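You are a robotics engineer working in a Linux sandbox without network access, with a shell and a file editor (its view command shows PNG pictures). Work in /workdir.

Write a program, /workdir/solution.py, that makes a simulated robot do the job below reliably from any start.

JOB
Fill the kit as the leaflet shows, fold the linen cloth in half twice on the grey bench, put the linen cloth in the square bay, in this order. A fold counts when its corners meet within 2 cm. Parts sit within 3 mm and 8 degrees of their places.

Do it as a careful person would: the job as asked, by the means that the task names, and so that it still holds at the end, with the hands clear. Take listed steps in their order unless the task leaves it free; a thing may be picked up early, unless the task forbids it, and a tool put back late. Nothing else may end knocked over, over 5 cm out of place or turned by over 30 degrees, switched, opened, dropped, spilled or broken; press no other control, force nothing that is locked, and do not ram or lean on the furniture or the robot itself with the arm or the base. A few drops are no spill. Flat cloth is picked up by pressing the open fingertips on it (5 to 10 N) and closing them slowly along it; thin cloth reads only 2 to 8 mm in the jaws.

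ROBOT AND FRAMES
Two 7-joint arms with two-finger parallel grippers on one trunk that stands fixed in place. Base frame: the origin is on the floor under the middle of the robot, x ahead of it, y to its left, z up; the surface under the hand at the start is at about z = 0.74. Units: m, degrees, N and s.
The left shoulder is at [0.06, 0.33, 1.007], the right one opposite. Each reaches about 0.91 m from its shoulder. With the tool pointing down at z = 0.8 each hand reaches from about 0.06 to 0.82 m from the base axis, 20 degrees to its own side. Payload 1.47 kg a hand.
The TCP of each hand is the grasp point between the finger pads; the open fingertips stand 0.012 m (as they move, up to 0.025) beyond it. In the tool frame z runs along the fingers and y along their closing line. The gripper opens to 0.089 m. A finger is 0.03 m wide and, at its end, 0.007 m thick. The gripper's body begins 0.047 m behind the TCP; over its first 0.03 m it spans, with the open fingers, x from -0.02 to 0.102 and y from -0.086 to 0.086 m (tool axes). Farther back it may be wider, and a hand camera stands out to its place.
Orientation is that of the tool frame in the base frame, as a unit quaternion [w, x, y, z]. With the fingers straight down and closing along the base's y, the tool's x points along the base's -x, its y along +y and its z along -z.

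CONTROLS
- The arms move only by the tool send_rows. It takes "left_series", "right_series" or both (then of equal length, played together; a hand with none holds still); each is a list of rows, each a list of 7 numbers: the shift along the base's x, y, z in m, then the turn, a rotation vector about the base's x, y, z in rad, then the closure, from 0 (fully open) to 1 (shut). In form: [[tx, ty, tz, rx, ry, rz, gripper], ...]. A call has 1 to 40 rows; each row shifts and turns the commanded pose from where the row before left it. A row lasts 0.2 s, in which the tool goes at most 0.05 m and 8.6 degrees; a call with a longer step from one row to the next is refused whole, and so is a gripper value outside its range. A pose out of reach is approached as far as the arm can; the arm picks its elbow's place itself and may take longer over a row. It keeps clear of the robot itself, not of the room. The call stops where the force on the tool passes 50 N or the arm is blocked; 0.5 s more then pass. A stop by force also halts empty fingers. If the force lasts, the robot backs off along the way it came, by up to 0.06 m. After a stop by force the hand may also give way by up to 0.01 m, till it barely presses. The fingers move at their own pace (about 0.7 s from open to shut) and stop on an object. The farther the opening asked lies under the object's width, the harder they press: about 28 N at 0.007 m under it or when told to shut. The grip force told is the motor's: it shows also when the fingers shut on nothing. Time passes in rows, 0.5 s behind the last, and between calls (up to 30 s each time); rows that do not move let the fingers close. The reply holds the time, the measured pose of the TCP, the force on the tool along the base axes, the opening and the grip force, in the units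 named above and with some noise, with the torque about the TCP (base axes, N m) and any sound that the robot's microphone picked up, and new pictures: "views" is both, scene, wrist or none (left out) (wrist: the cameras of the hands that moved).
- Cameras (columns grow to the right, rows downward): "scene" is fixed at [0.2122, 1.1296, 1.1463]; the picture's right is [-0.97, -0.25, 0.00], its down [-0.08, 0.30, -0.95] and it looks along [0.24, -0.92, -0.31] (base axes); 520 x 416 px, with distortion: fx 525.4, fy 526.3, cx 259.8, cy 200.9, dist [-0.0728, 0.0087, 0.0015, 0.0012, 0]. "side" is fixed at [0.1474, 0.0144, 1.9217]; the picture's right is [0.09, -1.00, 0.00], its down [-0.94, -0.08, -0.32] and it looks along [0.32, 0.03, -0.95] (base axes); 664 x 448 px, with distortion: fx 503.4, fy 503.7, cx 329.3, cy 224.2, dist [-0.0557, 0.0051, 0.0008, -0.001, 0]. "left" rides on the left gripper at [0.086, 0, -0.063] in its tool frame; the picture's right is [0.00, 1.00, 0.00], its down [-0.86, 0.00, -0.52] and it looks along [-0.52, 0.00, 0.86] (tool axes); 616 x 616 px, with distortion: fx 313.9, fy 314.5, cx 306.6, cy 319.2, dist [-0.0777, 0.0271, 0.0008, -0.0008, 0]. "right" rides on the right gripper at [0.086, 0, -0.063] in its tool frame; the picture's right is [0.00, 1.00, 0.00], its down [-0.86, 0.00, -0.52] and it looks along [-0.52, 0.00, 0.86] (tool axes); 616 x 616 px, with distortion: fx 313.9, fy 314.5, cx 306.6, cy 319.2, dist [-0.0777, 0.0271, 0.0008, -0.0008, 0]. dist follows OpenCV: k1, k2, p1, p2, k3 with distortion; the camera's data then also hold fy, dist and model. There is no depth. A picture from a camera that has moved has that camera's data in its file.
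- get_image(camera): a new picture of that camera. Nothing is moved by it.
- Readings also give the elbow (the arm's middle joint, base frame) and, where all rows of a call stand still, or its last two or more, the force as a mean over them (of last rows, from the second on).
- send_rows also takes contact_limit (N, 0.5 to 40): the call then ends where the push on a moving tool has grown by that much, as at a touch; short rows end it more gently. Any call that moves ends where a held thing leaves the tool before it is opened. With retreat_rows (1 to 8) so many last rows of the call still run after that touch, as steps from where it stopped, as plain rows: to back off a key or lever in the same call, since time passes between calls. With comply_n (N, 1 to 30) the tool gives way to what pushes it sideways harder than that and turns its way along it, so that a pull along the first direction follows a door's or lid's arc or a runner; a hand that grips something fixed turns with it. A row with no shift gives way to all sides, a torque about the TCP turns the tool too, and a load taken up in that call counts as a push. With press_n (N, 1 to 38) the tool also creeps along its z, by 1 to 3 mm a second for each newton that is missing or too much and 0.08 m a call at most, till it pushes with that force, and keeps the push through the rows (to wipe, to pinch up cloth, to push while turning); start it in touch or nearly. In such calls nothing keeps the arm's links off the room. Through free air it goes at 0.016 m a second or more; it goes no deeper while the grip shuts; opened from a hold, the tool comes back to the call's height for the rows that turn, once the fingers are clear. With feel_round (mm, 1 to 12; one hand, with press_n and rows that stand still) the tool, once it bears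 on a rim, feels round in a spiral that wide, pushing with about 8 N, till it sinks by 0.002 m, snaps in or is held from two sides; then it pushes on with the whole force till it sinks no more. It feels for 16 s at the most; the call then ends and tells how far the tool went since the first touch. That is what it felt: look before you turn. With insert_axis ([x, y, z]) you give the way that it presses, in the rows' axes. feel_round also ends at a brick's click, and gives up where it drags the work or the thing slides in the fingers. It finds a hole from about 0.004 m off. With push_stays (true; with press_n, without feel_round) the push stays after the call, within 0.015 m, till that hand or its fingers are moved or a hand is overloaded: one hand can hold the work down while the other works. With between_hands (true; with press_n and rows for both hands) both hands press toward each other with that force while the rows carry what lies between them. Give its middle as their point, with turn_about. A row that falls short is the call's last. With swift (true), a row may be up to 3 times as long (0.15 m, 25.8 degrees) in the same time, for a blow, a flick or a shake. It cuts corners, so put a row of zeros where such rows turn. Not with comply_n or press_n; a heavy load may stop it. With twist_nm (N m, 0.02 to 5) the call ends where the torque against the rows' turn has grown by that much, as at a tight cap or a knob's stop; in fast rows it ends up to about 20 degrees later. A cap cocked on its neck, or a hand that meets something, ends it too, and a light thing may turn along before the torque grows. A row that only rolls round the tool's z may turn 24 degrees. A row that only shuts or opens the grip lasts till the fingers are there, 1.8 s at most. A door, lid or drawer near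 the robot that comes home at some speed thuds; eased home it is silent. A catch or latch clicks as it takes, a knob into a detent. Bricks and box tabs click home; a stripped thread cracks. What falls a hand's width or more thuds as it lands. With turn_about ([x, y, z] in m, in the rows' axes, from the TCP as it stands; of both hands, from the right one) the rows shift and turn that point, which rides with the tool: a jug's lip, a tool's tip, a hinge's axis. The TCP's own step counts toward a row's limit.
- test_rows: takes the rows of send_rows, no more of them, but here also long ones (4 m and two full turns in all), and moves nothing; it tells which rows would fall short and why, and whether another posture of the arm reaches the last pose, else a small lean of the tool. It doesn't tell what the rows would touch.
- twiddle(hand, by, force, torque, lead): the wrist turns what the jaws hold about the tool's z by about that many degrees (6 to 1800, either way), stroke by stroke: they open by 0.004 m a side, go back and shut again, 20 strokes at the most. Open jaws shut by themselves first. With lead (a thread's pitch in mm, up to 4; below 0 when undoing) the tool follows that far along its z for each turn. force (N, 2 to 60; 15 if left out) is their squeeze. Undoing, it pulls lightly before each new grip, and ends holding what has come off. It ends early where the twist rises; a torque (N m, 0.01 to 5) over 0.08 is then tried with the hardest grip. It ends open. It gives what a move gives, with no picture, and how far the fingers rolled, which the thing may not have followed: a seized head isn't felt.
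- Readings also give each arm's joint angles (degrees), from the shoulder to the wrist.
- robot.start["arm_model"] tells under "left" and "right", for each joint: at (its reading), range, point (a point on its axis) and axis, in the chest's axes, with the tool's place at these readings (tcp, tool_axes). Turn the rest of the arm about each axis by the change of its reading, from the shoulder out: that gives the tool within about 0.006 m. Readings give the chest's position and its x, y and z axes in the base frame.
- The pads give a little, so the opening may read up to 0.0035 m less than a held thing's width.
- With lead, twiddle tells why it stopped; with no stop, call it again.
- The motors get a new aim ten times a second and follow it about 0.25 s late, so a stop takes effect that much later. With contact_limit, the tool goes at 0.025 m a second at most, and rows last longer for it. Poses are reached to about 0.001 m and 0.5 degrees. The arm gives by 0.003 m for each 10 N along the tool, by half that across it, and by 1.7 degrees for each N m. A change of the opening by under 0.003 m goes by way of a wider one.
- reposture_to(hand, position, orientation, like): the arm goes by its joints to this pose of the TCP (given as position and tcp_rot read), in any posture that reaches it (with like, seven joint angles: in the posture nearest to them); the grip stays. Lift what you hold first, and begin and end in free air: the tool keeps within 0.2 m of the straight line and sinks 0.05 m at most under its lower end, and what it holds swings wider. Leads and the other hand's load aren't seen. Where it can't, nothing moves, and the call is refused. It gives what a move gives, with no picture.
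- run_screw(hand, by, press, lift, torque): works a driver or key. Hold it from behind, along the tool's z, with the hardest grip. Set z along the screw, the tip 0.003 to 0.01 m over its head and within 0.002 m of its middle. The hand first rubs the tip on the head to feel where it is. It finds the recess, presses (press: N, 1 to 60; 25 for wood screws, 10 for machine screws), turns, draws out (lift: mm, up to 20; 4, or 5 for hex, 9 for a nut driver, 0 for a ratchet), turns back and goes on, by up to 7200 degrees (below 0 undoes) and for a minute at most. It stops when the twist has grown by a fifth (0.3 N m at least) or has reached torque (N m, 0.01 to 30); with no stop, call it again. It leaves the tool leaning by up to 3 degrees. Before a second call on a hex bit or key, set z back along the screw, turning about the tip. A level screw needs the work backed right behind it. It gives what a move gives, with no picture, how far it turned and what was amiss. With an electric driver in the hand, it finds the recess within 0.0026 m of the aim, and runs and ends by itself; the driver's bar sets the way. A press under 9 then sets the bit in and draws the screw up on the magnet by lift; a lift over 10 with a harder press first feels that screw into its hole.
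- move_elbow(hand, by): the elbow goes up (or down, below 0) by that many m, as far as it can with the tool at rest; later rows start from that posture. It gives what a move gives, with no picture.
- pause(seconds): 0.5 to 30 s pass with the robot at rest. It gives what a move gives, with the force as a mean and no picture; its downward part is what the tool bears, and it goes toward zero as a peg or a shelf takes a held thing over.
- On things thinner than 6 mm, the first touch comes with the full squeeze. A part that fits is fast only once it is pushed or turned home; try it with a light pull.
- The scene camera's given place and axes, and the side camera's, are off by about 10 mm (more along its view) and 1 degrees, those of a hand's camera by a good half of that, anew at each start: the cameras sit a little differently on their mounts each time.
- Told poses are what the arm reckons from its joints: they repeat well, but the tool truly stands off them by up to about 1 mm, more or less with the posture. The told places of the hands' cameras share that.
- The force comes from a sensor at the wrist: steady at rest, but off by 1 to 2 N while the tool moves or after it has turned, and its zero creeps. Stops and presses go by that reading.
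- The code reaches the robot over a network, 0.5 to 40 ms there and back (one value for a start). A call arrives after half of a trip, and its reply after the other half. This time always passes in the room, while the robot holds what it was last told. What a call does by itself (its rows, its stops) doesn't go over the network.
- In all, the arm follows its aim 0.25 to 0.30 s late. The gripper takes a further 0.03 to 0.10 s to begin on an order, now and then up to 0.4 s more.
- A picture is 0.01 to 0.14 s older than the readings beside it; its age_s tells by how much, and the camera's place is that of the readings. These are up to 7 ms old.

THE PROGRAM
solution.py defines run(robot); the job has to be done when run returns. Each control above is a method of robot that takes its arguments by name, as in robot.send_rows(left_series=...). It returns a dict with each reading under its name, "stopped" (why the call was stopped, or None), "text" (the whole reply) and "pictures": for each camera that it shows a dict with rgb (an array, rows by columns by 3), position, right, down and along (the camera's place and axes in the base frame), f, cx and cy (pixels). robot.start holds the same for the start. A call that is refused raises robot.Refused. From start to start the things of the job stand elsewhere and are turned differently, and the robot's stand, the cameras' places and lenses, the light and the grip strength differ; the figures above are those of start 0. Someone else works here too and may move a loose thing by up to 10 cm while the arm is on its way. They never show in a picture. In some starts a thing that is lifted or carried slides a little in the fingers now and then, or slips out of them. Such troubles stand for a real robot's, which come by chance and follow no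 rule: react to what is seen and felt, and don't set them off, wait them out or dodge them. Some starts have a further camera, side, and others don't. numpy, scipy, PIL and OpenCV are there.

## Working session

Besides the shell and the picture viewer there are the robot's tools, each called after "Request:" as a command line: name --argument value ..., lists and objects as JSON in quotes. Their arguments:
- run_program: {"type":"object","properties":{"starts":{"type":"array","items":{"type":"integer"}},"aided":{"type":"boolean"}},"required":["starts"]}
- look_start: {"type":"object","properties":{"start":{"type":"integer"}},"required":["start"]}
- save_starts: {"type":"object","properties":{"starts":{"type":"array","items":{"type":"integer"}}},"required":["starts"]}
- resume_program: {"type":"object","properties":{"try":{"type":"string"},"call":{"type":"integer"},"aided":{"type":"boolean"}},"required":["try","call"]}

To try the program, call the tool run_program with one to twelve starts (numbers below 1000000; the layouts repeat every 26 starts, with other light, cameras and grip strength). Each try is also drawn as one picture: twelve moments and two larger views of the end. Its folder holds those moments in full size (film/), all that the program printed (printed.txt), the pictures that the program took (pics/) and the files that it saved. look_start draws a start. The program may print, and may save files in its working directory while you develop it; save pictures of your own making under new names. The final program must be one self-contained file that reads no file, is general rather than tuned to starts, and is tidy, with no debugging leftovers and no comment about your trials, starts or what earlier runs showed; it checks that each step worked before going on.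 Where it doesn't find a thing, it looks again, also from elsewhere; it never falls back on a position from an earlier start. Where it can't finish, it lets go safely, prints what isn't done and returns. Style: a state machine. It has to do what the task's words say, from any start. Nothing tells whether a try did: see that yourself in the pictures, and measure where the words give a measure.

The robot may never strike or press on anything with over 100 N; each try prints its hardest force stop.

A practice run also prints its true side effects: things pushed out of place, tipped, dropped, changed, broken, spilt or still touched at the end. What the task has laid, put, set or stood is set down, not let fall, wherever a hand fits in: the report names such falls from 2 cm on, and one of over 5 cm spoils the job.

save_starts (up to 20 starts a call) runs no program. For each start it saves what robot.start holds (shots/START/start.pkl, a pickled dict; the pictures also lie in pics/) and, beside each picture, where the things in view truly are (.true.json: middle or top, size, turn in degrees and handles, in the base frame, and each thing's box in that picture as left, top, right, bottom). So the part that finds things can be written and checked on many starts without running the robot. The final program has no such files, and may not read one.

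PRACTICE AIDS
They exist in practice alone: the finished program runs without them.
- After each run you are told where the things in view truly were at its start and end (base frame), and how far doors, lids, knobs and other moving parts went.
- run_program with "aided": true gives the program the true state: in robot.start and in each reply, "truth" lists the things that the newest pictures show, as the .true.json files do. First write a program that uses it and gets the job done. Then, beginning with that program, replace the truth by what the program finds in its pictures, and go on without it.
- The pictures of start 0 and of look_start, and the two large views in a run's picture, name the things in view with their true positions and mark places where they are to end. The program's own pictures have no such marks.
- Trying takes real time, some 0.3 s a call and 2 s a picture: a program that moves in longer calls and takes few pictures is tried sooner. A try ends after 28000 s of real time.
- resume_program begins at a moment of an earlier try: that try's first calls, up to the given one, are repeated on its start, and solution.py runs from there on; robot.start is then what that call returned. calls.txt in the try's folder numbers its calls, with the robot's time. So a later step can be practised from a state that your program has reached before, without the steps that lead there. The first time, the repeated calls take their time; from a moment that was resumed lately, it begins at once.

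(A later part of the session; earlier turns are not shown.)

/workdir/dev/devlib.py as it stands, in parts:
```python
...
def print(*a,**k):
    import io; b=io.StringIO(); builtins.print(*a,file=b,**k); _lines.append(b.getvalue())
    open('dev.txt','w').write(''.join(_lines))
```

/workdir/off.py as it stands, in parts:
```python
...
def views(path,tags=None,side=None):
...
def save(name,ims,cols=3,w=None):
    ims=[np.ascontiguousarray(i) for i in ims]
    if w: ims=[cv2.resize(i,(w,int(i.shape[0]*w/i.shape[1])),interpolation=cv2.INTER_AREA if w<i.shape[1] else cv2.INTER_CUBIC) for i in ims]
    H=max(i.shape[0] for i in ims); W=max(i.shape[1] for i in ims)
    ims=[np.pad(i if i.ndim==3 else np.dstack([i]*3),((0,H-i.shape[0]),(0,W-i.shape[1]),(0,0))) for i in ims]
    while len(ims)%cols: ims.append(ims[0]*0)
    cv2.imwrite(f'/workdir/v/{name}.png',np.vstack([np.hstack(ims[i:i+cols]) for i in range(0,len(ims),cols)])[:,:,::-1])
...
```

```bash
cd /workdir && sed -n 228,290p src/i_folder.py; cat dev/m0.py dev/m1.py dev/r0.py dev/r1.py dev/r8.py dev/r9.py; cat rs exn st show
```

```text
                       for pinch, path in zip(pinches, (course.path - half + course.left_aside, course.path + half))]
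            for cost, takes in choices:
                costs, carries = zip(*(best_carry(*pair, course.opening) for pair in zip(takes, options)))
                cost += course.cost + sum(costs)
                if cost < best.cost and crowding(carries) < np.inf and self.are_apart(carries, course.opening):
                    best = Plan(cost, pinches, course, takes, carries)
        return best


class Folder:
    """The steps by which the hands open, fold and carry the cloth."""

    def __init__(self, rig, scene):
        self.rig, self.kit, self.planner = rig, scene.kit, Planner(scene)
        self.cloth, self.areas = None, itertools.cycle(CLOTH_AREAS)
        self.last_seen = self.kit.at(*next(self.areas), BENCH_Z)
        self.back, self.doubted = heading(0.0), False

    # ---- Moves

    def hands_at_work(self):
        left, right = self.rig.left, self.rig.right
        return [left, right] if self.kit.from_base(left.position)[1] < KIT_Y[1] else [right]

    def rise(self, hand, closure=None):
        hand.move(Way(vec(hand.position[:2], max(hand.position[2], FREE_Z)), closure=closure))

    def approach(self, pinches, stances):
        """Bring the fingers over their pinches; the left arm, which may reach under the right one, is never the higher."""
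        for pinch, stance in zip(pinches[::-1], stances[::-1]):
            hand = pinch.hand
            self.rise(hand, closure_for(pinch.opening))
            high = hand.within_reach(stance.way(0, FREE_Z - stance.ways[0].position[2]), 0.008)
            if hand is self.rig.right:
                hand.travel(high)
            else:
                hand.travel(Way(vec(LEFT_STANDBY, LOOK_Z), tool_frame(-200.0)))
                hand.move(high)
        self.rig.together({stance.hand: [stance.way(0, HOVER)] for stance in stances})

    def withdraw_left(self):
        left, right = self.rig.left, self.rig.right
        if left in self.hands_at_work():
            homeward = 0.04 * heading(bearing(left.shoulder - left.position))
            with suppress(Trouble):
                self.rig.together({left: [Way(left.position + 0.04 * UP + homeward)], right: [Way(right.position + 0.06 * UP)]})
            left.travel(Way(vec(LEFT_STANDBY, LOOK_Z), tool_frame(-200.0)))
        if norm(left.position - parked(left, self.kit).position) > 0.02:
            left.move(parked(left, self.kit))

    def check_unmoved(self, hand, point):
        """Raise if the cloth no longer lies as it did; a second doubt in a row is put down to the camera's slant."""
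        try:
            moved = self.cloth.map.has_moved(ClothMap.of_bench(hand.look(), self.kit), point)
        except Trouble:
            moved = True
        self.doubted = moved and not self.doubted
        if self.doubted:
            raise Trouble("the cloth has moved")

    def check_held(self, *hands):
        if not all(holds_cloth(hand) for hand in hands):
            raise Trouble("the cloth is not in the fingers")
# cloth statistics
def mm(x): return np.round(np.asarray(x)*1000).astype(int).tolist()
def ms(x): return ','.join(map(str,mm(x)))
def spread(C): return norm(C[:,None]-C).max()
def pplan(p,kit):
    d=lambda s:','.join(map(str,s.attitude.tolist())); c=p.course
    return 'none' if c is None else f"c{p.cost:.1f} b{bearing(c.back):.0f} "+' '.join(d(a)+'>'+d(b) for a,b in zip(p.takes,p.carries))
def wrapm(cls,name,before=None,after=None):
    f=getattr(cls,name)
    def g(self,*a,**k):
        if before: before(self,*a,**k)
        r=f(self,*a,**k)
        if after: after(self,r,*a,**k)
        return r
    setattr(cls,name,g)
def has(): return 'linen cloth' in TRUTH
def peek(h): return View(h.rig.note(h.rig.robot.get_image(camera=h.side))['pictures'][h.side],h)
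def stack(back,z=0.741):
    C=own(); D=C-C.mean(0); return f'S{spread(C)*1000:.0f} b {ms(D@back)} s {ms(D@np.cross(back,UP))} z {ms(C[:,2]-z)}'
def _looked(F,r):
    m=F.cloth.map; b=F.box; s=f'  a{m.area/CLOTH_SIDE**2:.2f} {b.depth*1000:.0f}x{b.width*1000:.0f} f{m.area/b.depth/b.width:.2f}'
    if not has(): print(s); return
    C=own()
    if F.is_open():
        Q=m.quadrangle(b); Q=Q[[norm(Q-c).argmin() for c in C]]; sk=lambda C:(norm(C[0]-C[2])-norm(C[1]-C[3]))/2**.5*1000
        print(s,'skew %.0f true %.0f'%(sk(Q),sk(C)),'err',ms(norm(Q-C)))
    elif 0.38<m.area/CLOTH_SIDE**2<0.6 and b.depth<0.17:
        o=np.argsort(C@b.across); P=[sorted(o[:2]),sorted(o[2:])]
        print(s,'STRIP',' '.join(f'{i}{j} al {mm((C[i]-C[j])@b.across)} bk {mm((C[i]-C[j])@b.back)}' for i,j in P),'z',ms(C[:,2]-0.741))
    elif spread(C)<0.08: print(s,'PACKET',stack(b.back))
    else: print(s,' '.join(f"{'S' if k.striped else 'p'}{k.score*100:.0f}/c{norm(C-k.tip).argmin()}:{norm(C-k.tip).min()*1000:.0f}" for k in F.cloth.corners[:4]))
wrapm(Folder,'look',after=_looked)
def _draw(F,p,first=0,last=-1):
    if not first: print('  ',pplan(p,F.kit),'jaw',' '.join(f'{q.hand.opening*1000:.1f}' for q in p.pinches))
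wrapm(Folder,'draw',before=_draw)
def _bit(F,r,edge,inward,path): print(f'   bite {F.rig.right.opening*1000:.1f} at',ms(F.kit.from_base(edge)[:2]),f'dir {bearing(inward):.0f}')
wrapm(Folder,'bite',after=_bit)
def _over(F,r):
    if TAG[0]=='find_cloth': print('   overhang',None if r is None else ms(F.kit.from_base(r)-[0,BAY_Y[0],RIM_Z]))
wrapm(Folder,'overhang',after=_over)
def _st(F,r,packet):
    b=packet.box(heading(F.kit.yaw)); P=F.kit.from_base(packet.outline)[:,:2]-BAY_MIDDLE
    s=f'  bay {r} {b.depth*1000:.0f}x{b.width*1000:.0f} f{packet.area/b.depth/b.width:.2f} {ms(P.min(0))} {ms(P.max(0))}'
    if has(): s+=f" FINAL {stack(heading(-45),FLOOR_Z)} at {ms((F.kit.from_base(own().mean(0))[:2]-BAY_MIDDLE))}"
    print(s)
wrapm(Folder,'is_stowed',after=_st)
QUIET=('next_part','put_part','find_cloth','sight_left','sight_right','check_bay')
def spy(job):
    for st in State:
        n=st.name.lower()
        if hasattr(job,n):
            def wrapf(f,n):
                def g():
                    TAG[0]=n+(' '+job.part.name if job.part else '')
                    if n not in QUIET: print(round(job.rig.state['t']),TAG[0])
                    return f()
                return g
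            setattr(job,n,wrapf(getattr(job,n),n))
def main(robot,prepare=None):
    np.set_printoptions(precision=1)
    job=Job(robot); job.rig.note(robot.start)
    if prepare: prepare(job)
    spy(job)
    try: job.run(); print('END',round(job.rig.state['t']))
    except Exception:
        import traceback; print(traceback.format_exc()[-900:])
    finally: dump()
def cloth_only(job,most=14):
    def sr():
        job.rig.left.travel(parked(job.rig.left,None)); kit=job.sight(job.rig.right); sc=Scene(job.rig,kit)
        print('CAL',repr((kit.middle.round(5).tolist(),round(float(kit.yaw),3),job.rig.right.mount_error.round(5).tolist(),job.rig.right.colour_cast.round(3).tolist())))
        for p in LEAFLET: sc.placements[p]=standing(p,kit.at(*p.pocket,SEAT_Z))
        job.folder=Folder(job.rig,sc); return State.FIND_CLOTH
    job.sight_right=sr; job.check_kit=lambda: State.END
    RULES[State.FIND_CLOTH]=(most,State.FIND_CLOTH)
def prep(job):
    cloth_only(job,9)
    def cb():
        job.folder.is_stowed(job.folder.look_into_bay()); return State.END
    job.check_bay=cb
def run(robot): main(robot,prep)
def resume(robot):
    np.set_printoptions(precision=1)
    job=Job(robot); rig=job.rig; rig.note(robot.start)
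    kit=Kit(np.array(CAL[0]),CAL[1]); rig.right.mount_error=np.array(CAL[2]); rig.right.colour_cast=np.array(CAL[3])
    sc=Scene(rig,kit)
    for p in LEAFLET: sc.placements[p]=standing(p,kit.at(*p.pocket,SEAT_Z))
    job.folder=Folder(rig,sc); return job,job.folder,rig.right
def guarded(f):
    def g(robot):
        try: f(robot)
        except Exception:
            import traceback; print(traceback.format_exc()[-700:])
        finally: dump()
    return g
def peek(h): return View(h.rig.note(h.rig.robot.get_image(camera=h.side))['pictures'][h.side],h)
def tbox():
    C=own(); m=np.array(TRUTH['linen cloth']['centre']); u=unit((C[2]+C[3]-C[0]-C[1])*(1,1,0)); b=np.cross(UP,u); b*=np.sign(b@(C.mean(0)-m))
    return Box(vec((C.mean(0)-0.065*b)[:2],BENCH_Z),b,0.14,0.28)
def ends(tag,box,h):
    peek(h); C=own()-box.middle; print(f'  {tag} {h.opening*1000:.1f}',mm(C@box.across),'depth',mm(C@box.back),'top',mm(TRUTH['linen cloth']['top_z']-0.74))
def hang(tag,box,h):
    h.rig.wait(0.8); peek(h); C=own()-(h.position+nip_offset(h.frame)); print(f'  {tag} {h.opening*1000:.1f} len',mm(np.sqrt(np.maximum(norm(C)**2-0.065**2,0))),'z',mm(-C[:,2]),'depth',mm(C@box.back),'side',mm(C@box.across))
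DOWN=dict(insert_axis=[0.0,0.0,-1.0])
def tips(M,fr,h,o): return Way(M+h*UP-nip_offset(fr)+(TIP_BEYOND_TCP-tip_beyond(o))*fr[:,2],fr,closure_for(o),step=0.015)
def gather(R,box,strokes,snap=0.03,force=9.0,shift=0.0,log=False,op=0.088,hold=0.0):
    fr=min([tool_frame(bearing(box.back)+s) for s in (0,180)],key=lambda f:abs(R.roll(box.middle,f))); M=box.middle+shift*box.back
    R.move(Way(vec(R.position[:2],max(R.position[2],0.85))),Way(M+0.1*UP,fr,closure_for(op)),tips(M,fr,0.006,op))
    for o in strokes:
        R.move(Way(rows=8),Way(closure=closure_for(o),rows=int((op-o)/0.003)),Way(rows=2),press_n=force,**DOWN)
        if log: ends('gathered',box,R)
        R.move(Way(R.position+0.012*UP,rows=2),Way(R.position+0.012*UP,closure=closure_for(op),rows=4),tips(M,fr,0.006,op))
    R.move(Way(rows=8),Way(closure=closure_for(snap),rows=int((op-snap)/0.003)),Way(rows=2),press_n=force,**DOWN)
    if log: ends('gathered',box,R)
    R.move(Way(closure=closure_for(hold)),Way(rows=3),press_n=force,**DOWN); ends('shut',box,R)
    R.move(Way(R.position+0.08*UP,step=0.015),Way(R.position+0.15*UP,step=0.02)); hang('hang',box,R)
def nways(R,end,back,path,ridge=None,step=0.015):
    ways=[]
    for d,h,t in path:
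        fr=min([tool_frame(bearing(back)+s) for s in (90,-90)],key=lambda f:norm(to_rotvec(f@R.frame.T))) if ridge is None else tool_frame(ridge)
        f=turn(np.cross(back,UP),t)@fr; ways.append(Way(end+d*back+h*UP-nip_offset(f),f,step=step))
    return ways
def rel(tag,h,back,shot=True):
    if shot: peek(h)
    C=own(); D=C-C.mean(0); print(f'  {tag} {h.opening*1000:.1f} S{spread(C)*1000:.0f} back',mm(D@back),'side',mm(D@np.cross(back,UP)),'z',mm(C[:,2]-0.741),'top',mm(TRUTH['linen cloth']['top_z']-0.74),TRUTH['linen cloth']['lies_open'])
def laydown(F,R,L,tilt=35,low=0.012,endx=0.0):
    back=heading(F.kit.yaw-90); end=F.kit.at(endx,-0.30,BENCH_Z); run=0.21
    w=nways(R,end,back,[(run+0.02,L+0.07,tilt),(run,L+0.02,tilt),(run*.75,L*.8,tilt),(run*.5,L*.57,tilt),(run*.25,L*.33,tilt),(0,low,tilt)])
    R.move(w[0],Way(rows=4),*w[1:]); rel('down',R,back)
    p=w[-1].position-0.07*w[-1].frame[:,2]
    R.move(Way(closure=closure_for(0.035),rows=6),Way(rows=2),Way(p,step=0.008),Way(p+0.05*UP))
    R.move(R.within_reach(viewpoint(end+0.04*back,0.22,-180,10,12))); R.move(Way(closure=0.0),Way(rows=2)); rel('free',R,back); F.back=back
    return ClothMap.of_bench(peek(R),F.kit)
def ostow(F,R,m,inset=0.03,op=0.04,high=0.06,force=8,tilt=25):
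    box=m.box(F.back); C=own().mean(0); s=np.sign((C-box.middle)@box.across); O=box.at(-1,-s); back=unit(box.at(1,s)-O); N=O+inset*back
    print('  box',mm([box.depth,box.width]))
    fr=min([tool_frame(bearing(back)+a) for a in (90,-90)],key=lambda f:abs(R.roll(N,f)))
    R.move(Way(N+0.1*UP,fr,closure_for(op)),tips(N,fr,0.016,op))
    R.move(Way(rows=10),Way(closure=closure_for(HOLD_OPENING),rows=int(op/0.003)),Way(rows=3),press_n=force,**DOWN); rel('held',R,F.back)
    k=F.kit; to=k.at(*BAY_MIDDLE,FLOOR_Z); bk=unit(heading(k.yaw-90)+np.sign(back[0])*heading(k.yaw)); end=to-(0.099-inset-0.012)*bk
    R.move(Way(R.position+0.04*UP-0.02*back,step=0.01),Way(R.position+0.2*UP,step=0.02),Way(rows=3)); rel('hang',R,F.back)
    w=nways(R,end,bk,[(0.2,0.22,0),(0.2,0.17,10),(0.15,0.13,tilt),(0.09,0.08,tilt),(0.04,0.04,tilt),(0,0.012,tilt)])
    R.move(w[0],Way(rows=4),*w[1:]); rel('down',R,F.back)
    p=w[-1].position-0.06*w[-1].frame[:,2]
    R.move(Way(closure=closure_for(0.03),rows=6),Way(rows=2),Way(p,step=0.008),Way(p+0.05*UP))
    R.move(R.within_reach(viewpoint(to,0.22,-180,10,12))); R.move(Way(closure=0.0),Way(rows=2)); rel('bay',R,F.back)
def fold_on_rim(F,over=0.02,endx=0.02):
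    box,points=F.box,[]
    for end in (-1.0,1.0):
        local=(F.cloth.map.outline-box.at(0.0,end))@np.array([box.back,end*box.across]).T
        back=np.median(local[(local[:,0]>0.05)&(abs(local[:,1]+0.03)<0.015),0])-CLOTH_SIDE/2
        across=np.median(local[(abs(local[:,0]-back)<0.02)&(local[:,1]>-0.05),1])-0.012
        points.append(box.at(0.0,end)+back*box.back+across*end*box.across)
    left,right=sorted(points,key=lambda p:norm(p-F.rig.left.shoulder)); span=norm(right-left)
    pinches=[Pinch(h,p,bearing(right-left),0.04,0.02) for h,p in ((F.rig.left,left),(F.rig.right,right))]
    run=endx-BENCH_FRONT+0.03
    path=[(run,0.175,25.0),(run,0.06,25.0),(0.05,0.03,5.0),(0.015,0.015,0.0),(0.0,0.008,0.0),(-0.04,0.008,0.0)]
    c=F.planner.course(vec(endx,BAY_Y[0]+over-0.012-span/2,RIM_Z),0.0,-1,path,0.04,0.115)
    plan=F.planner.plan(pinches,span,[c]); R=plan.carries[1]
    for i,w in enumerate(R.ways): w.position=w.position+(0,1,1,1,1,1)[i]*(vec(0,0.012,0)-(0,0.5,1,1.1,1.15,1.2)[i]*0.032*UP)
    F.lay(plan)
@guarded
def run(robot):
    job,F,R=resume(robot); F.back=heading(180); F.last_seen=F.kit.at(0.0,-0.36,BENCH_Z); F.look()
    fold_on_rim(F,**ARG)
    R.travel(R.within_reach(viewpoint(F.kit.at(-0.04,-0.25,BENCH_Z),0.25,-180,15,12))); R.look(); print(mm(F.kit.from_base(own())-[0,0,0.741]))
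    R.travel(R.within_reach(viewpoint(F.kit.at(-0.04,-0.16,RIM_Z),0.16,-90,55,12))); R.look()
def show(tag,R,u,v,o):
    peek(R); C=own()-o; print(f'  {tag} {R.opening*1000:.1f} al',ms(C@u),'ac',ms(C@v),'z',ms(own()[:,2]-0.741),'top',mm(TRUTH['linen cloth']['top_z']-0.74),f'S{spread(C)*1000:.0f}')
def pad_pose(P,fr,o):
    return P-fr@vec(0,-np.sign(fr[2,1])*o/2,tip_beyond(o))
def rimturn(F,R,tilt0=45,op=0.03,depth=0.008,side=0.066,tilt=20,high=0.11,short=0.016,low=0.012,back=0.0,mid=0.0,wide=0.04):
    R.move(Way(R.position+0.06*UP)); peek(R); C=own(); o=np.argsort(C[:,1]); A,B=C[o[2:]].mean(0),C[o[:2]].mean(0); u=unit((B-A)*(1,1,0)); v=np.cross(UP,u); O=vec(B[:2],BENCH_Z)
    show('flat',R,u,v,O); E=A+side*v
    f0=min([tool_frame(bearing(u)+s) for s in (90,-90)],key=lambda f:abs(R.roll(E,f))); fr=turn(np.cross(u,UP),tilt0)@f0
    at=pad_pose(vec((E+depth*u)[:2],BENCH_Z+0.025),fr,op)
    R.travel(Way(at-0.025*u+0.1*UP,fr))
    R.move(Way(at-0.02*u+0.02*UP,closure=closure_for(op),step=0.02),Way(at-0.018*u,step=0.01),Way(at,step=0.005),Way(rows=2)); show('at',R,u,v,O)
    R.move(Way(closure=1.0,rows=8),Way(rows=3)); show('shut',R,u,v,O)
    nip=R.position+nip_offset(R.frame); H=O-0.133*u+side*v; r0=(H-nip)@u; a0=np.degrees(np.arctan2(nip[2]-BENCH_Z,r0)); r0=norm(H-nip); ways=[]
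    for a in (40,65,90,115,140,165,180):
        s=(a-a0)/(180-a0); r=r0+(0.133-short-r0)*s
        p=H+(-r*np.cos(np.radians(a))+mid*np.sin(np.radians(a)))*u+(high*np.sin(np.radians(a))+low*s*s)*UP
        if a==165: p=p+back*u
        f=turn(np.cross(u,UP),tilt0*(1-s)-tilt*s)@f0; ways.append(Way(p-nip_offset(f),f,step=0.01))
    R.move(*ways[:3],Way(rows=2)); show('high',R,u,v,O)
    R.move(*ways[3:],Way(rows=2)); show('down',R,u,v,O)
    R.move(Way(R.position+(wide/2-0.003)*R.frame[:,1]*np.sign(R.frame[2,1]),closure=closure_for(wide),rows=6),Way(rows=2)); show('open',R,u,v,O)
    R.move(Way(R.position-0.03*R.frame[:,2],step=0.006),Way(R.position-0.03*R.frame[:,2]+0.05*UP,step=0.01))
    R.move(R.within_reach(viewpoint(H+0.07*u,0.2,-180,10,12))); R.move(Way(closure=0.0),Way(rows=2)); show('free',R,u,v,O)
@guarded
def run(robot):
    job,F,R=resume(robot); print(ARG); rimturn(F,R,**ARG)
#!/bin/bash
# rs run script [python line] : build for a resume
cd /workdir; grep CAL runs/$1/dev.txt | sed 's/CAL /CAL=/' > /tmp/cal.py; echo "$3" >> /tmp/cal.py; ./mk.sh dev/m0.py dev/r0.py dev/r1.py /tmp/cal.py $2 >/dev/null
#!/bin/bash
# exn n [slice] [cols] [width]: dev.txt and views of the newest n runs
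cd /workdir; R=$(ls -dt runs/*/ | head -$1 | tac); for r in $R; do echo $r; grep -v "^  ! [0-9.]* \['hardest" $r/dev.txt | cut -c1-200; done; date +%T
cat > /tmp/sh.py <<F
from off import *
V=[v for r in """$R""".split() for v in views('/workdir/'+r+'log.pkl')[${2:-:}]]
save('a',[v.rgb for v in V],${3:-4},${4:-340})
F
./py /tmp/sh.py
#!/bin/bash
# st runprefix : dev.txt of all starts of a run, repeats dropped
cd /workdir; for r in $(ls -d runs/$1* | sort -t t -k3 -n); do echo "== ${r#runs/}"; grep -v -e ^CAL $r/dev.txt | sed "s/, 'hardest press[^']*'//; /^  ! [0-9.]* \['hardest/d; s/ out of reach, approached as far as the arm can//" | awk '{k=$0; gsub(/[0-9.]/,"",k); if (k ~ /ecover|ECOVER|!/ && ++n[k]>2) next; print}' | cut -c1-${W:-170} | ${G:-cat}; done; date
#!/bin/bash
# show [run] : dev.txt and a sheet of all logged views
cd /workdir; r=${1:-$(ls runs | tail -1)}; cut -c1-260 runs/$r/dev.txt
cat > /tmp/show.py <<F
from off import *
V=views('$r'); V=V[${2:-0}:]; ims=[]
for v in V:
    im=v.rgb.copy(); cv2.putText(im,v.tag+' '+v.hand.side,(5,25),0,0.9,(255,255,0),2); ims.append(im)
save('a',ims,${3:-4},${4:-390})
F
rm -f v/a.png; ./py /tmp/show.py
```

```bash
cd /workdir && cat src/a_base.py src/b_motion.py; cat dev/devlib.py
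```

```text
"""Fill the class kit, fold the linen cloth twice and lay it in the square bay.

The job runs as a state machine (class Job, at the end).  Everything is found
with the two hand cameras, which are first calibrated on the kit's pockets.
Lengths are in metres and angles in degrees unless a name says otherwise.
"""
import itertools
from collections import Counter
from contextlib import suppress
from dataclasses import dataclass, replace
from enum import Enum, auto
from functools import cached_property, lru_cache

import cv2
import numpy as np
from scipy import ndimage
from scipy.optimize import least_squares
from scipy.spatial.transform import Rotation


class Trouble(Exception):
    """A step did not work; the state machine decides what follows."""


# --------------------------------------------------------------------------
# Geometry
# --------------------------------------------------------------------------

UP = np.array([0.0, 0.0, 1.0])
TOOL_DOWN = np.diag([-1.0, 1.0, -1.0])


def vec(*parts):
    return np.hstack(parts).astype(float)


def norm(v):
    return np.linalg.norm(v, axis=-1)


def unit(v):
    v = np.asarray(v, float)
    return v / np.maximum(norm(v), 1e-12)[..., None]


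def wrap(angle):
    return (angle + 180.0) % 360.0 - 180.0


def bearing(v):
    return np.degrees(np.arctan2(v[..., 1], v[..., 0]))


def heading(angle):
    return np.array([np.cos(np.radians(angle)), np.sin(np.radians(angle)), 0.0])


def angle_between(a, b):
    return np.degrees(np.arccos(np.clip(unit(a) @ unit(b), -1.0, 1.0)))


def meeting_point(rays):
    """The point nearest to rays that are given by their starts and directions."""
    blind = [np.eye(3) - np.outer(along, along) for _, along in rays]
    return np.linalg.solve(sum(blind), sum(each @ start for each, (start, _) in zip(blind, rays)))


def turn(axis, angle):
    return from_rotvec(unit(axis) * np.radians(angle))


def from_rotvec(v):
    return cv2.Rodrigues(np.asarray(v, float))[0]


def to_rotvec(matrix):
    return Rotation.from_matrix(matrix).as_rotvec()


def swing(a, b):
    """Rotation vector of the least turn that takes direction a to direction b."""
    return unit(np.cross(a, b)) * np.radians(angle_between(a, b))


def tool_frame(yaw, lean=0.0):
    """Fingers down with the camera toward -heading(yaw); lean tips them under the camera."""
    return turn(UP, yaw) @ turn([0, 1, 0], lean) @ TOOL_DOWN


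def yaw_and_swing(frame):
    tip = swing(-UP, frame[:, 2])
    return bearing(-(from_rotvec(-tip) @ frame)[:, 0]), tip


# --------------------------------------------------------------------------
# Arms
# --------------------------------------------------------------------------

FULL_OPENING = 0.0887
TIP_BEYOND_TCP = 0.025
WRIST_BEHIND_TCP = 0.247
WRIST_OFFSET = 0.076
WRIST_RANGE = (0.165, 0.640)
UPPER_ARM, FOREARM = 0.298, 0.351
ROW_SHIFT = 0.04
ROW_TURN = 8.0
ROWS_PER_CALL = 40


def closure_for(opening):
    return float(np.clip(1.0 - opening / FULL_OPENING, 0.0, 1.0))


def tip_beyond(opening):
    """The fingers swing: the wider they stand, the less they reach beyond the TCP."""
    return TIP_BEYOND_TCP - 9.3 * (opening / 2 - 0.007) ** 2


def gripper_boxes(opening):
    """The gripper as boxes in the tool frame, each as its low and its high corner."""
    half, tip = opening / 2, tip_beyond(opening)
    finger = [((-0.0155, half, tip - 0.010), (0.0155, half + 0.0075, tip)),
              ((-0.0160, half, tip - 0.050), (0.0160, half + 0.0135, tip - 0.010)),
              ((-0.0160, half, tip - 0.058), (0.0160, half + 0.0300, tip - 0.044)),
              ((-0.0160, half, tip - 0.100), (0.0160, half + 0.0500, tip - 0.056))]
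    mirrored = [((low[0], -high[1], low[2]), (high[0], -low[1], high[2])) for low, high in finger]
    body = [((-0.024, -0.052, -0.080), (0.024, 0.052, -0.046)),
            ((-0.057, -0.052, -0.250), (0.060, 0.052, -0.078)),
            ((0.060, -0.026, -0.120), (0.106, 0.026, -0.060))]
    return np.array(finger + mirrored + body)


def gripper_points(position, frame, opening):
    boxes = gripper_boxes(opening)
    shares = np.array(list(itertools.product((0, 0.25, 0.5, 0.75, 1), (0, 0.5, 1), (0, 0.5, 1))))
    return position + (boxes[:, :1] + shares * (boxes[:, 1:] - boxes[:, :1])).reshape(-1, 3) @ frame.T


class Chain:
    """An arm's joints, from the model that the robot tells at the start."""

    def __init__(self, model, chest):
        self.rest = vec(model["at"])
        self.points = np.array(model["point"]) + vec(chest)
        self.axes = unit(model["axis"])
        self.limits = np.array(model["range"]).T
        self.tcp, self.frame = vec(model["tcp"]) + vec(chest), np.array(model["tool_axes"]).T

    def pose(self, angles):
        """Place and frame of the tool, and point and axis of each joint."""
        frame, shift, points, axes = np.eye(3), np.zeros(3), [], []
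        for point, axis, angle in zip(self.points, self.axes, angles - self.rest):
            points.append(frame @ point + shift)
            axes.append(frame @ axis)
            frame = frame @ turn(axis, angle)
            shift = points[-1] - frame @ point
        return frame @ self.tcp + shift, frame @ self.frame, np.array(points), np.array(axes)

    def solve(self, position, frame, angles, free=np.ones(7)):
        """Joint angles for a pose, found from the given ones; None if there are none."""
        for _ in range(60):
            at, turned, points, axes = self.pose(angles)
            error = vec(position - at, 0.3 * to_rotvec(frame @ turned.T))
            if norm(error) < 1e-3:
                return angles
            jacobian = np.vstack([np.cross(axes, at - points).T, 0.3 * axes.T]) * free
            step = jacobian.T @ np.linalg.solve(jacobian @ jacobian.T + 1e-4 * np.eye(6), error)
            angles = np.clip(angles + np.degrees(step) * min(1.0, 0.3 / (abs(step).max() + 1e-9)), *self.limits)
        return None

    def elbow(self, angles):
        return self.pose(angles)[2][2]


@dataclass
class Way:
    """A waypoint; what is left out stays as it is."""
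    position: np.ndarray = None
    frame: np.ndarray = None
    closure: float = None
    step: float = ROW_SHIFT
    rows: int = 1


class Hand:
    """One arm with its gripper and camera; keeps track of the commanded pose."""

    def __init__(self, rig, side):
        self.rig, self.side = rig, side
        model = rig.state["arm_model"][side]
        self.chain = Chain(model, rig.state["chest position"])
        self.shoulder = self.chain.points[0]
        self.mirror = np.sign(self.chain.axes[0, 2])
        self.closure = closure_for(self.opening)
        self.mount_error, self.colour_cast = np.zeros(6), np.zeros(2)
        self.resync()

    def reading(self, name):
        return np.array(self.rig.state[f"{self.side}_{name}"], float)

    @property
    def opening(self):
        return float(self.reading("opening"))

    @property
    def force(self):
        return self.reading("contact_force")

    def measured(self):
        w, x, y, z = self.reading("tcp_rot")
        return self.reading("position"), Rotation.from_quat([x, y, z, w]).as_matrix()

    def resync(self):
        self.position, self.frame = self.measured()

    def azimuth(self, position, frame):
        return bearing(position - WRIST_BEHIND_TCP * frame[:, 2] - self.shoulder)

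    def roll(self, position, frame):
        """How far a pose turns the last joint from the middle of its range."""
        return wrap(yaw_and_swing(frame)[0] - self.azimuth(position, frame) - 180.0)

    def reach_margin(self, position, frame):
        """Distance by which a pose lies inside the arm's range."""
        along = frame[:, 2]
        arm = position - WRIST_BEHIND_TCP * along - self.shoulder
        ahead = arm @ along
        span = np.hypot(ahead, norm(arm - ahead * along) - WRIST_OFFSET)
        return min(span - WRIST_RANGE[0], WRIST_RANGE[1] - span)

    def skeleton(self, position, frame):
        """Points along the middle of the links from the elbow to the gripper, with the elbow high."""
        along = frame[:, 2]
        knuckle = position - WRIST_BEHIND_TCP * along
        wrist = knuckle + WRIST_OFFSET * unit(np.cross(along, np.cross(along, knuckle - self.shoulder)))
        span, outward = norm(wrist - self.shoulder), unit(wrist - self.shoulder)
        ahead = min((UPPER_ARM ** 2 - FOREARM ** 2 + span ** 2) / (2 * span), UPPER_ARM)
        elbow = self.shoulder + ahead * outward + np.sqrt(UPPER_ARM ** 2 - ahead ** 2) * unit(UP - outward[2] * outward)
        return np.vstack([np.linspace(elbow, wrist, 9), np.linspace(knuckle, position - 0.11 * along, 4)])

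    def can_take(self, position, frame, margin=0.0):
        return self.reach_margin(position, frame) > margin and abs(self.roll(position, frame)) < 160.0

    def within_reach(self, way, margin=0.02):
        """The waypoint, drawn in or out as far as the arm's range asks."""
        outward = heading(bearing(way.position - self.shoulder))
        for shift in sorted(np.arange(-0.3, 0.2, 0.01), key=abs):
            if self.reach_margin(way.position + shift * outward, way.frame) > margin:
                return replace(way, position=way.position + shift * outward)
        raise Trouble("a pose was out of reach")

    def legs(self, ways):
        """Start and end of each leg, with yaws unwound so that the last joint stays in range."""
        yaw, tip = yaw_and_swing(self.frame)
        middle = self.azimuth(self.position, self.frame) - 180.0
        guess = middle - self.mirror * self.reading("joint angles")[6]
        here = vec(self.position, guess + wrap(yaw - guess), tip, self.closure)
        frame, legs = self.frame, []
        for way in ways:
            there = here.copy()
            if way.position is not None:
                there[:3] = way.position
            if way.frame is not None:
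                frame = way.frame
                yaw, there[4:7] = yaw_and_swing(frame)
                middle += wrap(self.azimuth(there[:3], frame) - 180.0 - middle)
                there[3] = middle + wrap(yaw - middle)
            if way.closure is not None:
                there[7] = way.closure
            turned = abs(there[3] - here[3]) + np.degrees(norm(there[4:7] - here[4:7]))
            count = max(way.rows, norm(there[:3] - here[:3]) / way.step, turned / ROW_TURN)
            legs.append((here, there, int(np.ceil(count - 1e-6))))
            here = there
        return legs

    def rows(self, legs):
        """Rows for send_rows, each with the commanded pose it leads to."""
        position, frame, rows = self.position, self.frame, []
        for here, there, count in legs:
            for share in np.arange(1, count + 1) / count:
                at = here + (there - here) * share
                new_frame = from_rotvec(at[4:7]) @ tool_frame(at[3])
                row = vec(at[:3] - position, to_rotvec(new_frame @ frame.T), np.clip(at[7], 0.0, 1.0))
                position, frame = at[:3], new_frame
                rows.append((row.tolist(), position, frame))
        return rows

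    def move(self, *ways, **options):
        return self.rig.play({self: self.rows(self.legs(ways))}, **options)

    def easy_posture(self, position, frame):
        """Joint angles for a pose, with the elbow high and not outside the shoulder."""
        def awkwardness(angles):
            elbow = self.chain.elbow(angles) - self.shoulder
            return 4.0 * max(0.0, -self.mirror * elbow[1]) + abs(angles[2]) / 1000.0

        azimuth, roll = self.azimuth(position, frame), self.roll(position, frame)
        postures = []
        for twist in (0.0, -20.0, 20.0, -40.0, 40.0):
            guess = vec(self.mirror * azimuth - twist, 0, twist, 90, 0, 80, -self.mirror * roll)
            postures.append(self.chain.solve(position, frame, guess, free=vec(1, 1, 0, 1, 1, 1, 1)))
        return min((angles for angles in postures if angles is not None), key=awkwardness, default=None)

    def travel(self, way):
        """A long move through free air that ends in an easy posture."""
        angles = self.easy_posture(way.position, way.frame)
        if angles is None:
            raise Trouble("a pose was out of reach")
        x, y, z, w = Rotation.from_matrix(way.frame).as_quat()
        try:
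            reply = self.rig.note(self.rig.robot.reposture_to(
                hand=self.side, position=way.position.tolist(), orientation=[w, x, y, z], like=angles.tolist()))
        except self.rig.robot.Refused as refusal:
            raise Trouble(f"move refused: {refusal}") from None
        self.resync()
        if reply["stopped"]:
            raise Trouble(reply["stopped"])

    def feasible(self, *ways):
        rows = [row for row, _, _ in self.rows(self.legs(ways))][:ROWS_PER_CALL]
        reply = self.rig.robot.test_rows(**{f"{self.side}_series": rows})
        return "would fall short" not in reply["text"]

    def look(self):
        self.rig.wait(0.5)
        reply = self.rig.note(self.rig.robot.get_image(camera=self.side))
        return View(reply["pictures"][self.side], self)


class Rig:
    """The robot with its latest readings."""

    def __init__(self, robot):
        self.robot = robot
        self.state = dict(robot.start)
        self.left, self.right = Hand(self, "left"), Hand(self, "right")

    def note(self, reply):
        self.state.update(reply)
        return reply

    def wait(self, seconds):
        self.note(self.robot.pause(seconds=seconds))

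    def together(self, ways, **options):
        """Move the hands so that each passes its waypoints at the same moments as the other."""
        legs = {hand: hand.legs(own) for hand, own in ways.items()}
        counts = np.max([[leg[2] for leg in own] for own in legs.values()], 0)
        return self.play({hand: hand.rows([(*leg[:2], count) for leg, count in zip(own, counts)])
                          for hand, own in legs.items()}, **options)

    def play(self, plans, **options):
        """Send the rows.  True where a touch that was asked for ended the move."""
        for first in range(0, len(next(iter(plans.values()))), ROWS_PER_CALL):
            part = {hand: rows[first:first + ROWS_PER_CALL] for hand, rows in plans.items()}
            series = {f"{hand.side}_series": [row[0] for row in rows] for hand, rows in part.items()}
            try:
                reply = self.note(self.robot.send_rows(views="none", **series, **options))
            except self.robot.Refused as refusal:
                raise Trouble(f"move refused: {refusal}") from None
            short = "out of reach" in reply["text"]
            for hand, rows in part.items():
                row, hand.position, hand.frame = rows[-1]
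                hand.closure = row[6]
                if reply["stopped"] or short or "press_n" in options:
                    hand.resync()
            if reply["stopped"] and ("as much as was asked" in reply["stopped"] or "feel_round" in options):
                return True
            if reply["stopped"] or short:
                raise Trouble(reply["stopped"] or "a pose was out of reach")
        return False


# ---- development helpers ----
import pickle, time
np.set_printoptions(precision=4, suppress=True, linewidth=200)
TRUTH = {}
_note = Rig.note
def _note2(self, reply):
    for t in reply.get('truth') or []: TRUTH[t['name']] = t
    o = [l for l in reply['text'].split('\n') if not l.startswith(('left_', 'right_', 'chest', 't:', 'taken')) and 'joints allow' not in l and 'as much as was asked' not in l and 'stops so far' not in l and 'it sank and' not in l]
    if o: print('  !', reply.get('t'), o)
    return _note(self, reply)
Rig.note = _note2
LOG = []
_vinit = View.__init__
def _vinit2(self, picture, hand):
    _vinit(self, picture, hand)
    st = hand.rig.state
    if getattr(hand.rig, 'logging', True):
        pic = {k: v for k, v in picture.items() if k != 'rgb'}
        pic['png'] = cv2.imencode('.png', self.rgb)[1]
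        LOG.append(dict(pic=pic, side=hand.side, tag=TAG[0], err=hand.mount_error.copy(), truth={t['name']: t for t in st.get('truth') or []},
                        state={k: v for k, v in st.items() if k not in ('pictures', 'truth', 'text')}))
View.__init__ = _vinit2
TAG = ['']
def dump():
    pickle.dump(LOG, open('log.pkl', 'wb'))
def devrig(robot):
    rig = Rig(robot); rig.note(robot.start); return rig
def tr(name): return np.array(TRUTH[name]['centre'])
def own(tag=None, rig=None):
    c = TRUTH['linen cloth']
    if tag: print(tag, c['own_corners'], c['lies_open'], c['top_z'])
    return np.array(c['own_corners'])
def joints(h): print('  J', h.side, h.rig.state['t'], h.reading('joint angles'), 'elbow', h.reading('elbow'), 'err', np.round(h.measured()[0] - h.position, 4))
import builtins
_lines=[]
def print(*a,**k):
    import io; b=io.StringIO(); builtins.print(*a,file=b,**k); _lines.append(b.getvalue())
    open('dev.txt','w').write(''.join(_lines))
```

```bash
cd /workdir && cat off.py; cat py; for s in 0 9; do echo == $s; grep -v CAL runs/100_start$s/dev.txt | cut -c1-160; done; cat > /tmp/a.py <<F
from off import *
for s in (0,9,13,5):
    print(s,[(i,v.tag[:6]) for i,v in enumerate(views('100_start%d'%s))][4:])
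F
./py /tmp/a.py
```

```text
# offline helpers: load library and logged views
import pickle,glob,cv2,numpy as np,types,sys
src=''.join(open(f).read() for f in sorted(glob.glob('/workdir/src/*.py')))
open('/tmp/libcat.py','w').write(src)
sys.path.insert(0,'/tmp'); sys.dont_write_bytecode=True
from libcat import *
np.set_printoptions(precision=4,suppress=True,linewidth=200)
class FakeRig(Rig):
    def __init__(s,state):
        s.state=state; s.left,s.right=Hand(s,'left'),Hand(s,'right')
def views(path,tags=None,side=None):
    if not path.endswith('.pkl'): path=f'/workdir/runs/{path}/log.pkl'
    out=[]
    for l in pickle.load(open(path,'rb')):
        if tags and l['tag'] not in tags: continue
        if side and l['side']!=side: continue
        rig=FakeRig(l['state']); h=getattr(rig,l['side']); h.mount_error=l['err']
        pic=dict(l['pic']); pic['rgb']=cv2.imdecode(pic['png'],1)
        v=View(pic,h); v.truth=l['truth']; v.tag=l['tag']; v.rig=rig; out.append(v)
    return out
def save(name,ims,cols=3,w=None):
    ims=[np.ascontiguousarray(i) for i in ims]
    if w: ims=[cv2.resize(i,(w,int(i.shape[0]*w/i.shape[1])),interpolation=cv2.INTER_AREA if w<i.shape[1] else cv2.INTER_CUBIC) for i in ims]
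    H=max(i.shape[0] for i in ims); W=max(i.shape[1] for i in ims)
    ims=[np.pad(i if i.ndim==3 else np.dstack([i]*3),((0,H-i.shape[0]),(0,W-i.shape[1]),(0,0))) for i in ims]
    while len(ims)%cols: ims.append(ims[0]*0)
    cv2.imwrite(f'/workdir/v/{name}.png',np.vstack([np.hstack(ims[i:i+cols]) for i in range(0,len(ims),cols)])[:,:,::-1])
import os
def calibrated(run,tags=None):
    """left views of a survey run with calibration applied"""
    f=f'/workdir/runs/{run}/cal.pkl'
    V=views(run,side='left')
    if os.path.exists(f): mid,yaw,err=pickle.load(open(f,'rb')); kit=Kit(mid,yaw)
    else:
        W=[v for v in V if v.tag in('over','lkit')]; K=np.array(W[1].truth['class kit']['centre'])
        kit,err=calibrate(W,K+[0,0.09,0]); pickle.dump((kit.middle,kit.yaw,err),open(f,'wb'))
    T={}
    for v in V: v.calibrate(err); T.update(v.truth)
    cast=colour_cast([v for v in V if v.tag=='lkit'],kit)
    for v in V: v.hand.colour_cast=cast
    return [v for v in V if not tags or v.tag in tags],kit,T

def draw(v,pls,scale=1,im=None):
    if im is None: im=cv2.resize(v.rgb,None,fx=scale,fy=scale,interpolation=cv2.INTER_CUBIC)
    for p in pls:
        if p is None: continue
        pts,_,sh=outline(p.part.shape,p.middle,p.axis,v)
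        for q in v.project(pts[sh]): cv2.circle(im,tuple(((q+0.5)*scale-0.5).round().astype(int)),1 if scale>1 else 0,(0,255,0),-1)
    return im

def logged(run):
    """views of a Job run with calibration and cast as the program had them, and the kit"""
    V=views(run); K=None
    W=[v for v in V if v.tag.startswith('find_kit') and v.hand.side=='left']
    f=f'/workdir/runs/{run}/cal.pkl'
    if os.path.exists(f): mid,yaw,err=pickle.load(open(f,'rb')); kit=Kit(mid,yaw)
    else:
        kit,err=calibrate(W[-5:],np.array(W[-1].truth['class kit']['centre'])+[0,0.09,0]); pickle.dump((kit.middle,kit.yaw,err),open(f,'wb'))
    for v in W: v.calibrate(err)
    cast=colour_cast(W[-5:],kit); T={}
    for v in V:
        if v.hand.side=='left': v.hand.colour_cast=cast
        T.update(v.truth); v.all=dict(T)
    return V,kit
def P(n): return [q for q in LEAFLET if q.name.startswith(n)][0]
def closeup(v,pl,half=0.06,size=480,dots=True):
    c=v.project(pl.middle); r=half*v.focal[0]/((pl.middle-v.place)@v.axes[:,2]); k=size/(2*r)
    M=np.array([[k,0,size/2-k*c[0]],[0,k,size/2-k*c[1]]]); im=cv2.warpAffine(v.rgb,M,(size,size),flags=cv2.INTER_CUBIC)
    if dots:
        pts,out,sh=outline(pl.part.shape,pl.middle,pl.axis,v)
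        f=edge_fit(pl.part,*(v.sample(v.tones,pts+w*out) for w in(-1.5,1.5)))
        for q,ff in zip(v.project(pts[sh]),f[sh]): cv2.circle(im,tuple((M@[*q,1]).round().astype(int)),2,(int(255*(1-ff)),int(255*ff),0),-1)
    return im

def top(v,c,half=0.16,cell=0.001,z=0.741,marks=True):
    s=-np.arange(-half,half,cell); g=level_grid(c[0]+s,c[1]+s,z); im=v.sample(v.rgb,g).copy()
    if marks and 'linen cloth' in v.truth:
        for i,q in enumerate(v.truth['linen cloth']['own_corners']):
            r=v.on_level(v.project(np.array(q)),z); p=(int(round((c[1]+half-r[1])/cell)),int(round((c[0]+half-r[0])/cell)))
            cv2.circle(im,p,2,(255,0,0),-1); cv2.putText(im,str(i),(p[0]+5,p[1]),0,0.45,(255,255,0),1)
    return im

def kit_of(run):
    for v in views(run):
        if 'class kit' in v.truth: return Kit(np.array(v.truth['class kit']['centre'][:2]),0.0)
def drawmap(cl,v,half=0.16,cell=0.0008,text='',least=0.15):
    m=cl.map; c=m.middle; im=top(v,c,half,cell); f=lambda r:(int(round((c[1]+half-r[1])/cell)),int(round((c[0]+half-r[0])/cell)))
    for q in m.outline[::3]: cv2.circle(im,f(q),0,(0,255,0),-1)
    for k in cl.corners:
        if k.score>least:
            col=(0,255,255) if k.striped else (255,0,255)
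            for e in k.edges: cv2.line(im,f(k.tip),f(k.tip+0.015*e),col,1)
            cv2.putText(im,f'{k.score*100:.0f}/{(k.tip[2]-BENCH_Z)*1000:.0f}',f(k.tip-0.014*k.inward+[-0.004,0.02,0]),0,0.45,col,1)
    cv2.putText(im,text,(5,20),0,0.6,(255,255,0),2)
    return im
def pplan(p,kit):
    d=lambda s:tuple(s.attitude.tolist())
    c=p.course
    return 'none' if c is None else f"cost {p.cost:.1f} back {bearing(c.back):.0f} n{len(c.path)} c{c.cost:.1f} end {kit.from_base(c.path[-2])[:2].round(2)} {[(d(a),d(b)) for a,b in zip(p.takes,p.carries)]}"
#!/bin/bash
cd /workdir; PYTHONPATH=$PYTHONPATH:/workdir python3 "$@"
== 0
  a0.22 210x130 f0.58 S79/c3:1 S77/c0:2 p67/c2:63 p36/c2:27
35 open_cloth
   c2.5 b180 180,0,42>180,0,42 0,0,0>0,0,0 jaw 2.5 6.0
  a0.99 271x275 f0.96 skew 10 true 15 err 2,6,2,16
102 square_cloth
  a0.97 269x273 f0.96 skew -10 true -1 err 3,5,4,15
142 fold_once
   c0.0 b180 0,0,0>0,0,0 0,0,0>0,0,0 jaw 2.0 2.0
  a0.40 141x222 f0.94 STRIP 01 al -1 bk 4 23 al 1 bk 0 z 4,4,19,17
   overhang -23,26,-13
221 fold_twice
FOLD_TWICE: the cloth is not in the fingers
235 recover_cloth
  a0.40 140x222 f0.94 STRIP 01 al -1 bk 4 23 al 0 bk 1 z 4,4,19,17
   overhang -22,27,-13
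249 fold_twice
FOLD_TWICE: the cloth is not in the fingers
262 recover_cloth
  a0.40 141x222 f0.94 STRIP 01 al -1 bk 4 23 al 1 bk 1 z 4,4,19,17
   overhang -23,28,-17
277 fold_twice
FOLD_TWICE: the cloth is not in the fingers
290 recover_cloth
  a0.40 140x222 f0.95 STRIP 01 al -1 bk 4 23 al 1 bk 0 z 4,4,19,17
   overhang -22,26,-14
304 fold_twice
FOLD_TWICE: the cloth is not in the fingers
317 recover_cloth
  a0.40 140x222 f0.94 STRIP 01 al -1 bk 4 23 al 1 bk 0 z 4,4,19,17
   overhang -22,26,-14
332 fold_twice
FOLD_TWICE: the cloth is not in the fingers
345 recover_cloth
  a0.40 140x222 f0.95 STRIP 01 al -1 bk 4 23 al 1 bk 1 z 4,4,19,17
   overhang -22,26,-14
359 fold_twice
FOLD_TWICE: the cloth is not in the fingers
372 recover_cloth
376 give_up
Not done
END 376
== 9
  a0.22 207x139 f0.55 p95/c2:2 S84/c0:3 p72/c2:79 S59/c3:1
36 open_cloth
  a0.22 226x126 f0.55 p94/c2:2 S88/c0:2 S87/c3:2 p53/c1:81
62 open_cloth
   c4.9 b-168 180,-15,42>180,15,42 0,0,0>0,0,0 jaw 2.0 2.4
  a0.92 279x277 f0.87 p90/c2:2 p73/c1:1 p61/c0:9 p31/c3:41
140 open_cloth
140 drape_cloth
   c2.2 b-180 0,-15,30>0,-30,30 jaw 2.0
  a0.45 362x165 f0.55 p85/c1:27 S84/c0:3 S77/c3:3 p52/c0:53
195 open_cloth
   c4.1 b-180 180,30,42>180,30,42 180,15,0>180,15,0 jaw 6.4 2.4
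  a0.99 282x275 f0.93 skew 16 true -0 err 23,5,25,7
266 square_cloth
  a0.98 279x275 f0.93 skew -19 true -26 err 22,6,23,4
309 fold_once
   c1.1 b-180 180,0,30>180,0,30 0,0,0>0,0,0 jaw 2.0 2.4
  a0.42 143x238 f0.90 STRIP 23 al 16 bk -8 01 al 1 bk 3 z 32,34,19,9
   overhang -46,21,-7
377 fold_twice
   bite 1.6 at -45,-160 dir -83
  a0.34 191x187 f0.68 S90/c1:129 S82/c0:8 p65/c3:2 S59/c0:64
421 drape_cloth
   c2.2 b-180 0,-15,30>0,-30,30 jaw 2.4
  a0.50 279x138 f0.95 S85/c1:131 p78/c0:1 p64/c2:13 S48/c3:89
474 open_cloth
   c3.9 b-168 180,0,42>180,15,42 0,0,-15>0,0,-15 jaw 10.4 4.4
536 give_up
Not done
END 536
0 [(4, 'find_c'), (5, 'find_c'), (6, 'find_c'), (7, 'open_c'), (8, 'find_c'), (9, 'find_c'), (10, 'find_c'), (11, 'find_c'), (12, 'find_c'), (13, 'find_c'), (14, 'fold_o'), (15, 'find_c'), (16, 'find_c'), (17, 'find_c'), (18, 'fold_t'), (19, 'find_c'), (20, 'find_c'), (21, 'find_c'), (22, 'fold_t'), (23, 'find_c'), (24, 'find_c'), (25, 'find_c'), (26, 'fold_t'), (27, 'find_c'), (28, 'find_c'), (29, 'find_c'), (30, 'fold_t'), (31, 'find_c'), (32, 'find_c'), (33, 'find_c'), (34, 'fold_t'), (35, 'find_c'), (36, 'find_c'), (37, 'find_c'), (38, 'fold_t')]
9 [(4, 'find_c'), (5, 'find_c'), (6, 'find_c'), (7, 'find_c'), (8, 'find_c'), (9, 'find_c'), (10, 'open_c'), (11, 'find_c'), (12, 'find_c'), (13, 'find_c'), (14, 'drape_'), (15, 'find_c'), (16, 'find_c'), (17, 'find_c'), (18, 'open_c'), (19, 'find_c'), (20, 'find_c'), (21, 'find_c'), (22, 'find_c'), (23, 'find_c'), (24, 'find_c'), (25, 'fold_o'), (26, 'find_c'), (27, 'find_c'), (28, 'find_c'), (29, 'fold_t'), (30, 'find_c'), (31, 'find_c'), (32, 'find_c'), (33, 'drape_'), (34, 'find_c'), (35, 'find_c'), (36, 'find_c'), (37, 'open_c')]
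13 [(4, 'sight_'), (5, 'find_c'), (6, 'find_c'), (7, 'find_c'), (8, 'find_c'), (9, 'find_c'), (10, 'find_c'), (11, 'open_c'), (12, 'find_c'), (13, 'find_c'), (14, 'find_c'), (15, 'find_c'), (16, 'find_c'), (17, 'find_c'), (18, 'fold_o'), (19, 'find_c'), (20, 'find_c'), (21, 'find_c'), (22, 'fold_t'), (23, 'find_c'), (24, 'find_c'), (25, 'find_c'), (26, 'drape_'), (27, 'find_c'), (28, 'find_c'), (29, 'find_c'), (30, 'open_c'), (31, 'find_c'), (32, 'find_c'), (33, 'find_c'), (34, 'drape_'), (35, 'find_c'), (36, 'find_c'), (37, 'find_c'), (38, 'open_c')]
5 [(4, 'find_c'), (5, 'find_c'), (6, 'find_c'), (7, 'open_c'), (8, 'find_c'), (9, 'find_c'), (10, 'find_c'), (11, 'open_c'), (12, 'find_c'), (13, 'find_c'), (14, 'find_c'), (15, 'find_c'), (16, 'find_c'), (17, 'find_c'), (18, 'fold_o'), (19, 'find_c'), (20, 'find_c'), (21, 'find_c'), (22, 'drape_'), (23, 'find_c'), (24, 'find_c'), (25, 'find_c'), (26, 'drape_'), (27, 'find_c'), (28, 'find_c'), (29, 'find_c'), (30, 'drape_'), (31, 'find_c'), (32, 'find_c'), (33, 'find_c'), (34, 'drape_'), (35, 'find_c'), (36, 'find_c'), (37, 'find_c'), (38, 'drape_')]
```

```bash
cd /workdir && cat > /tmp/a.py <<F
from off import *
ims=[]
for s,ii in ((0,(15,16,17,18)),(9,(26,28,29,31)),(13,(19,21,22,24))):
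    V=views('100_start%d'%s)
    for i in ii:
        v=V[i]; im=v.rgb.copy(); cv2.putText(im,f'{s}:{i} {v.tag}',(5,25),0,0.9,(255,255,0),2); ims.append(im)
save('a',ims,4,480)
F
./py /tmp/a.py
```

```text
(no output)
```

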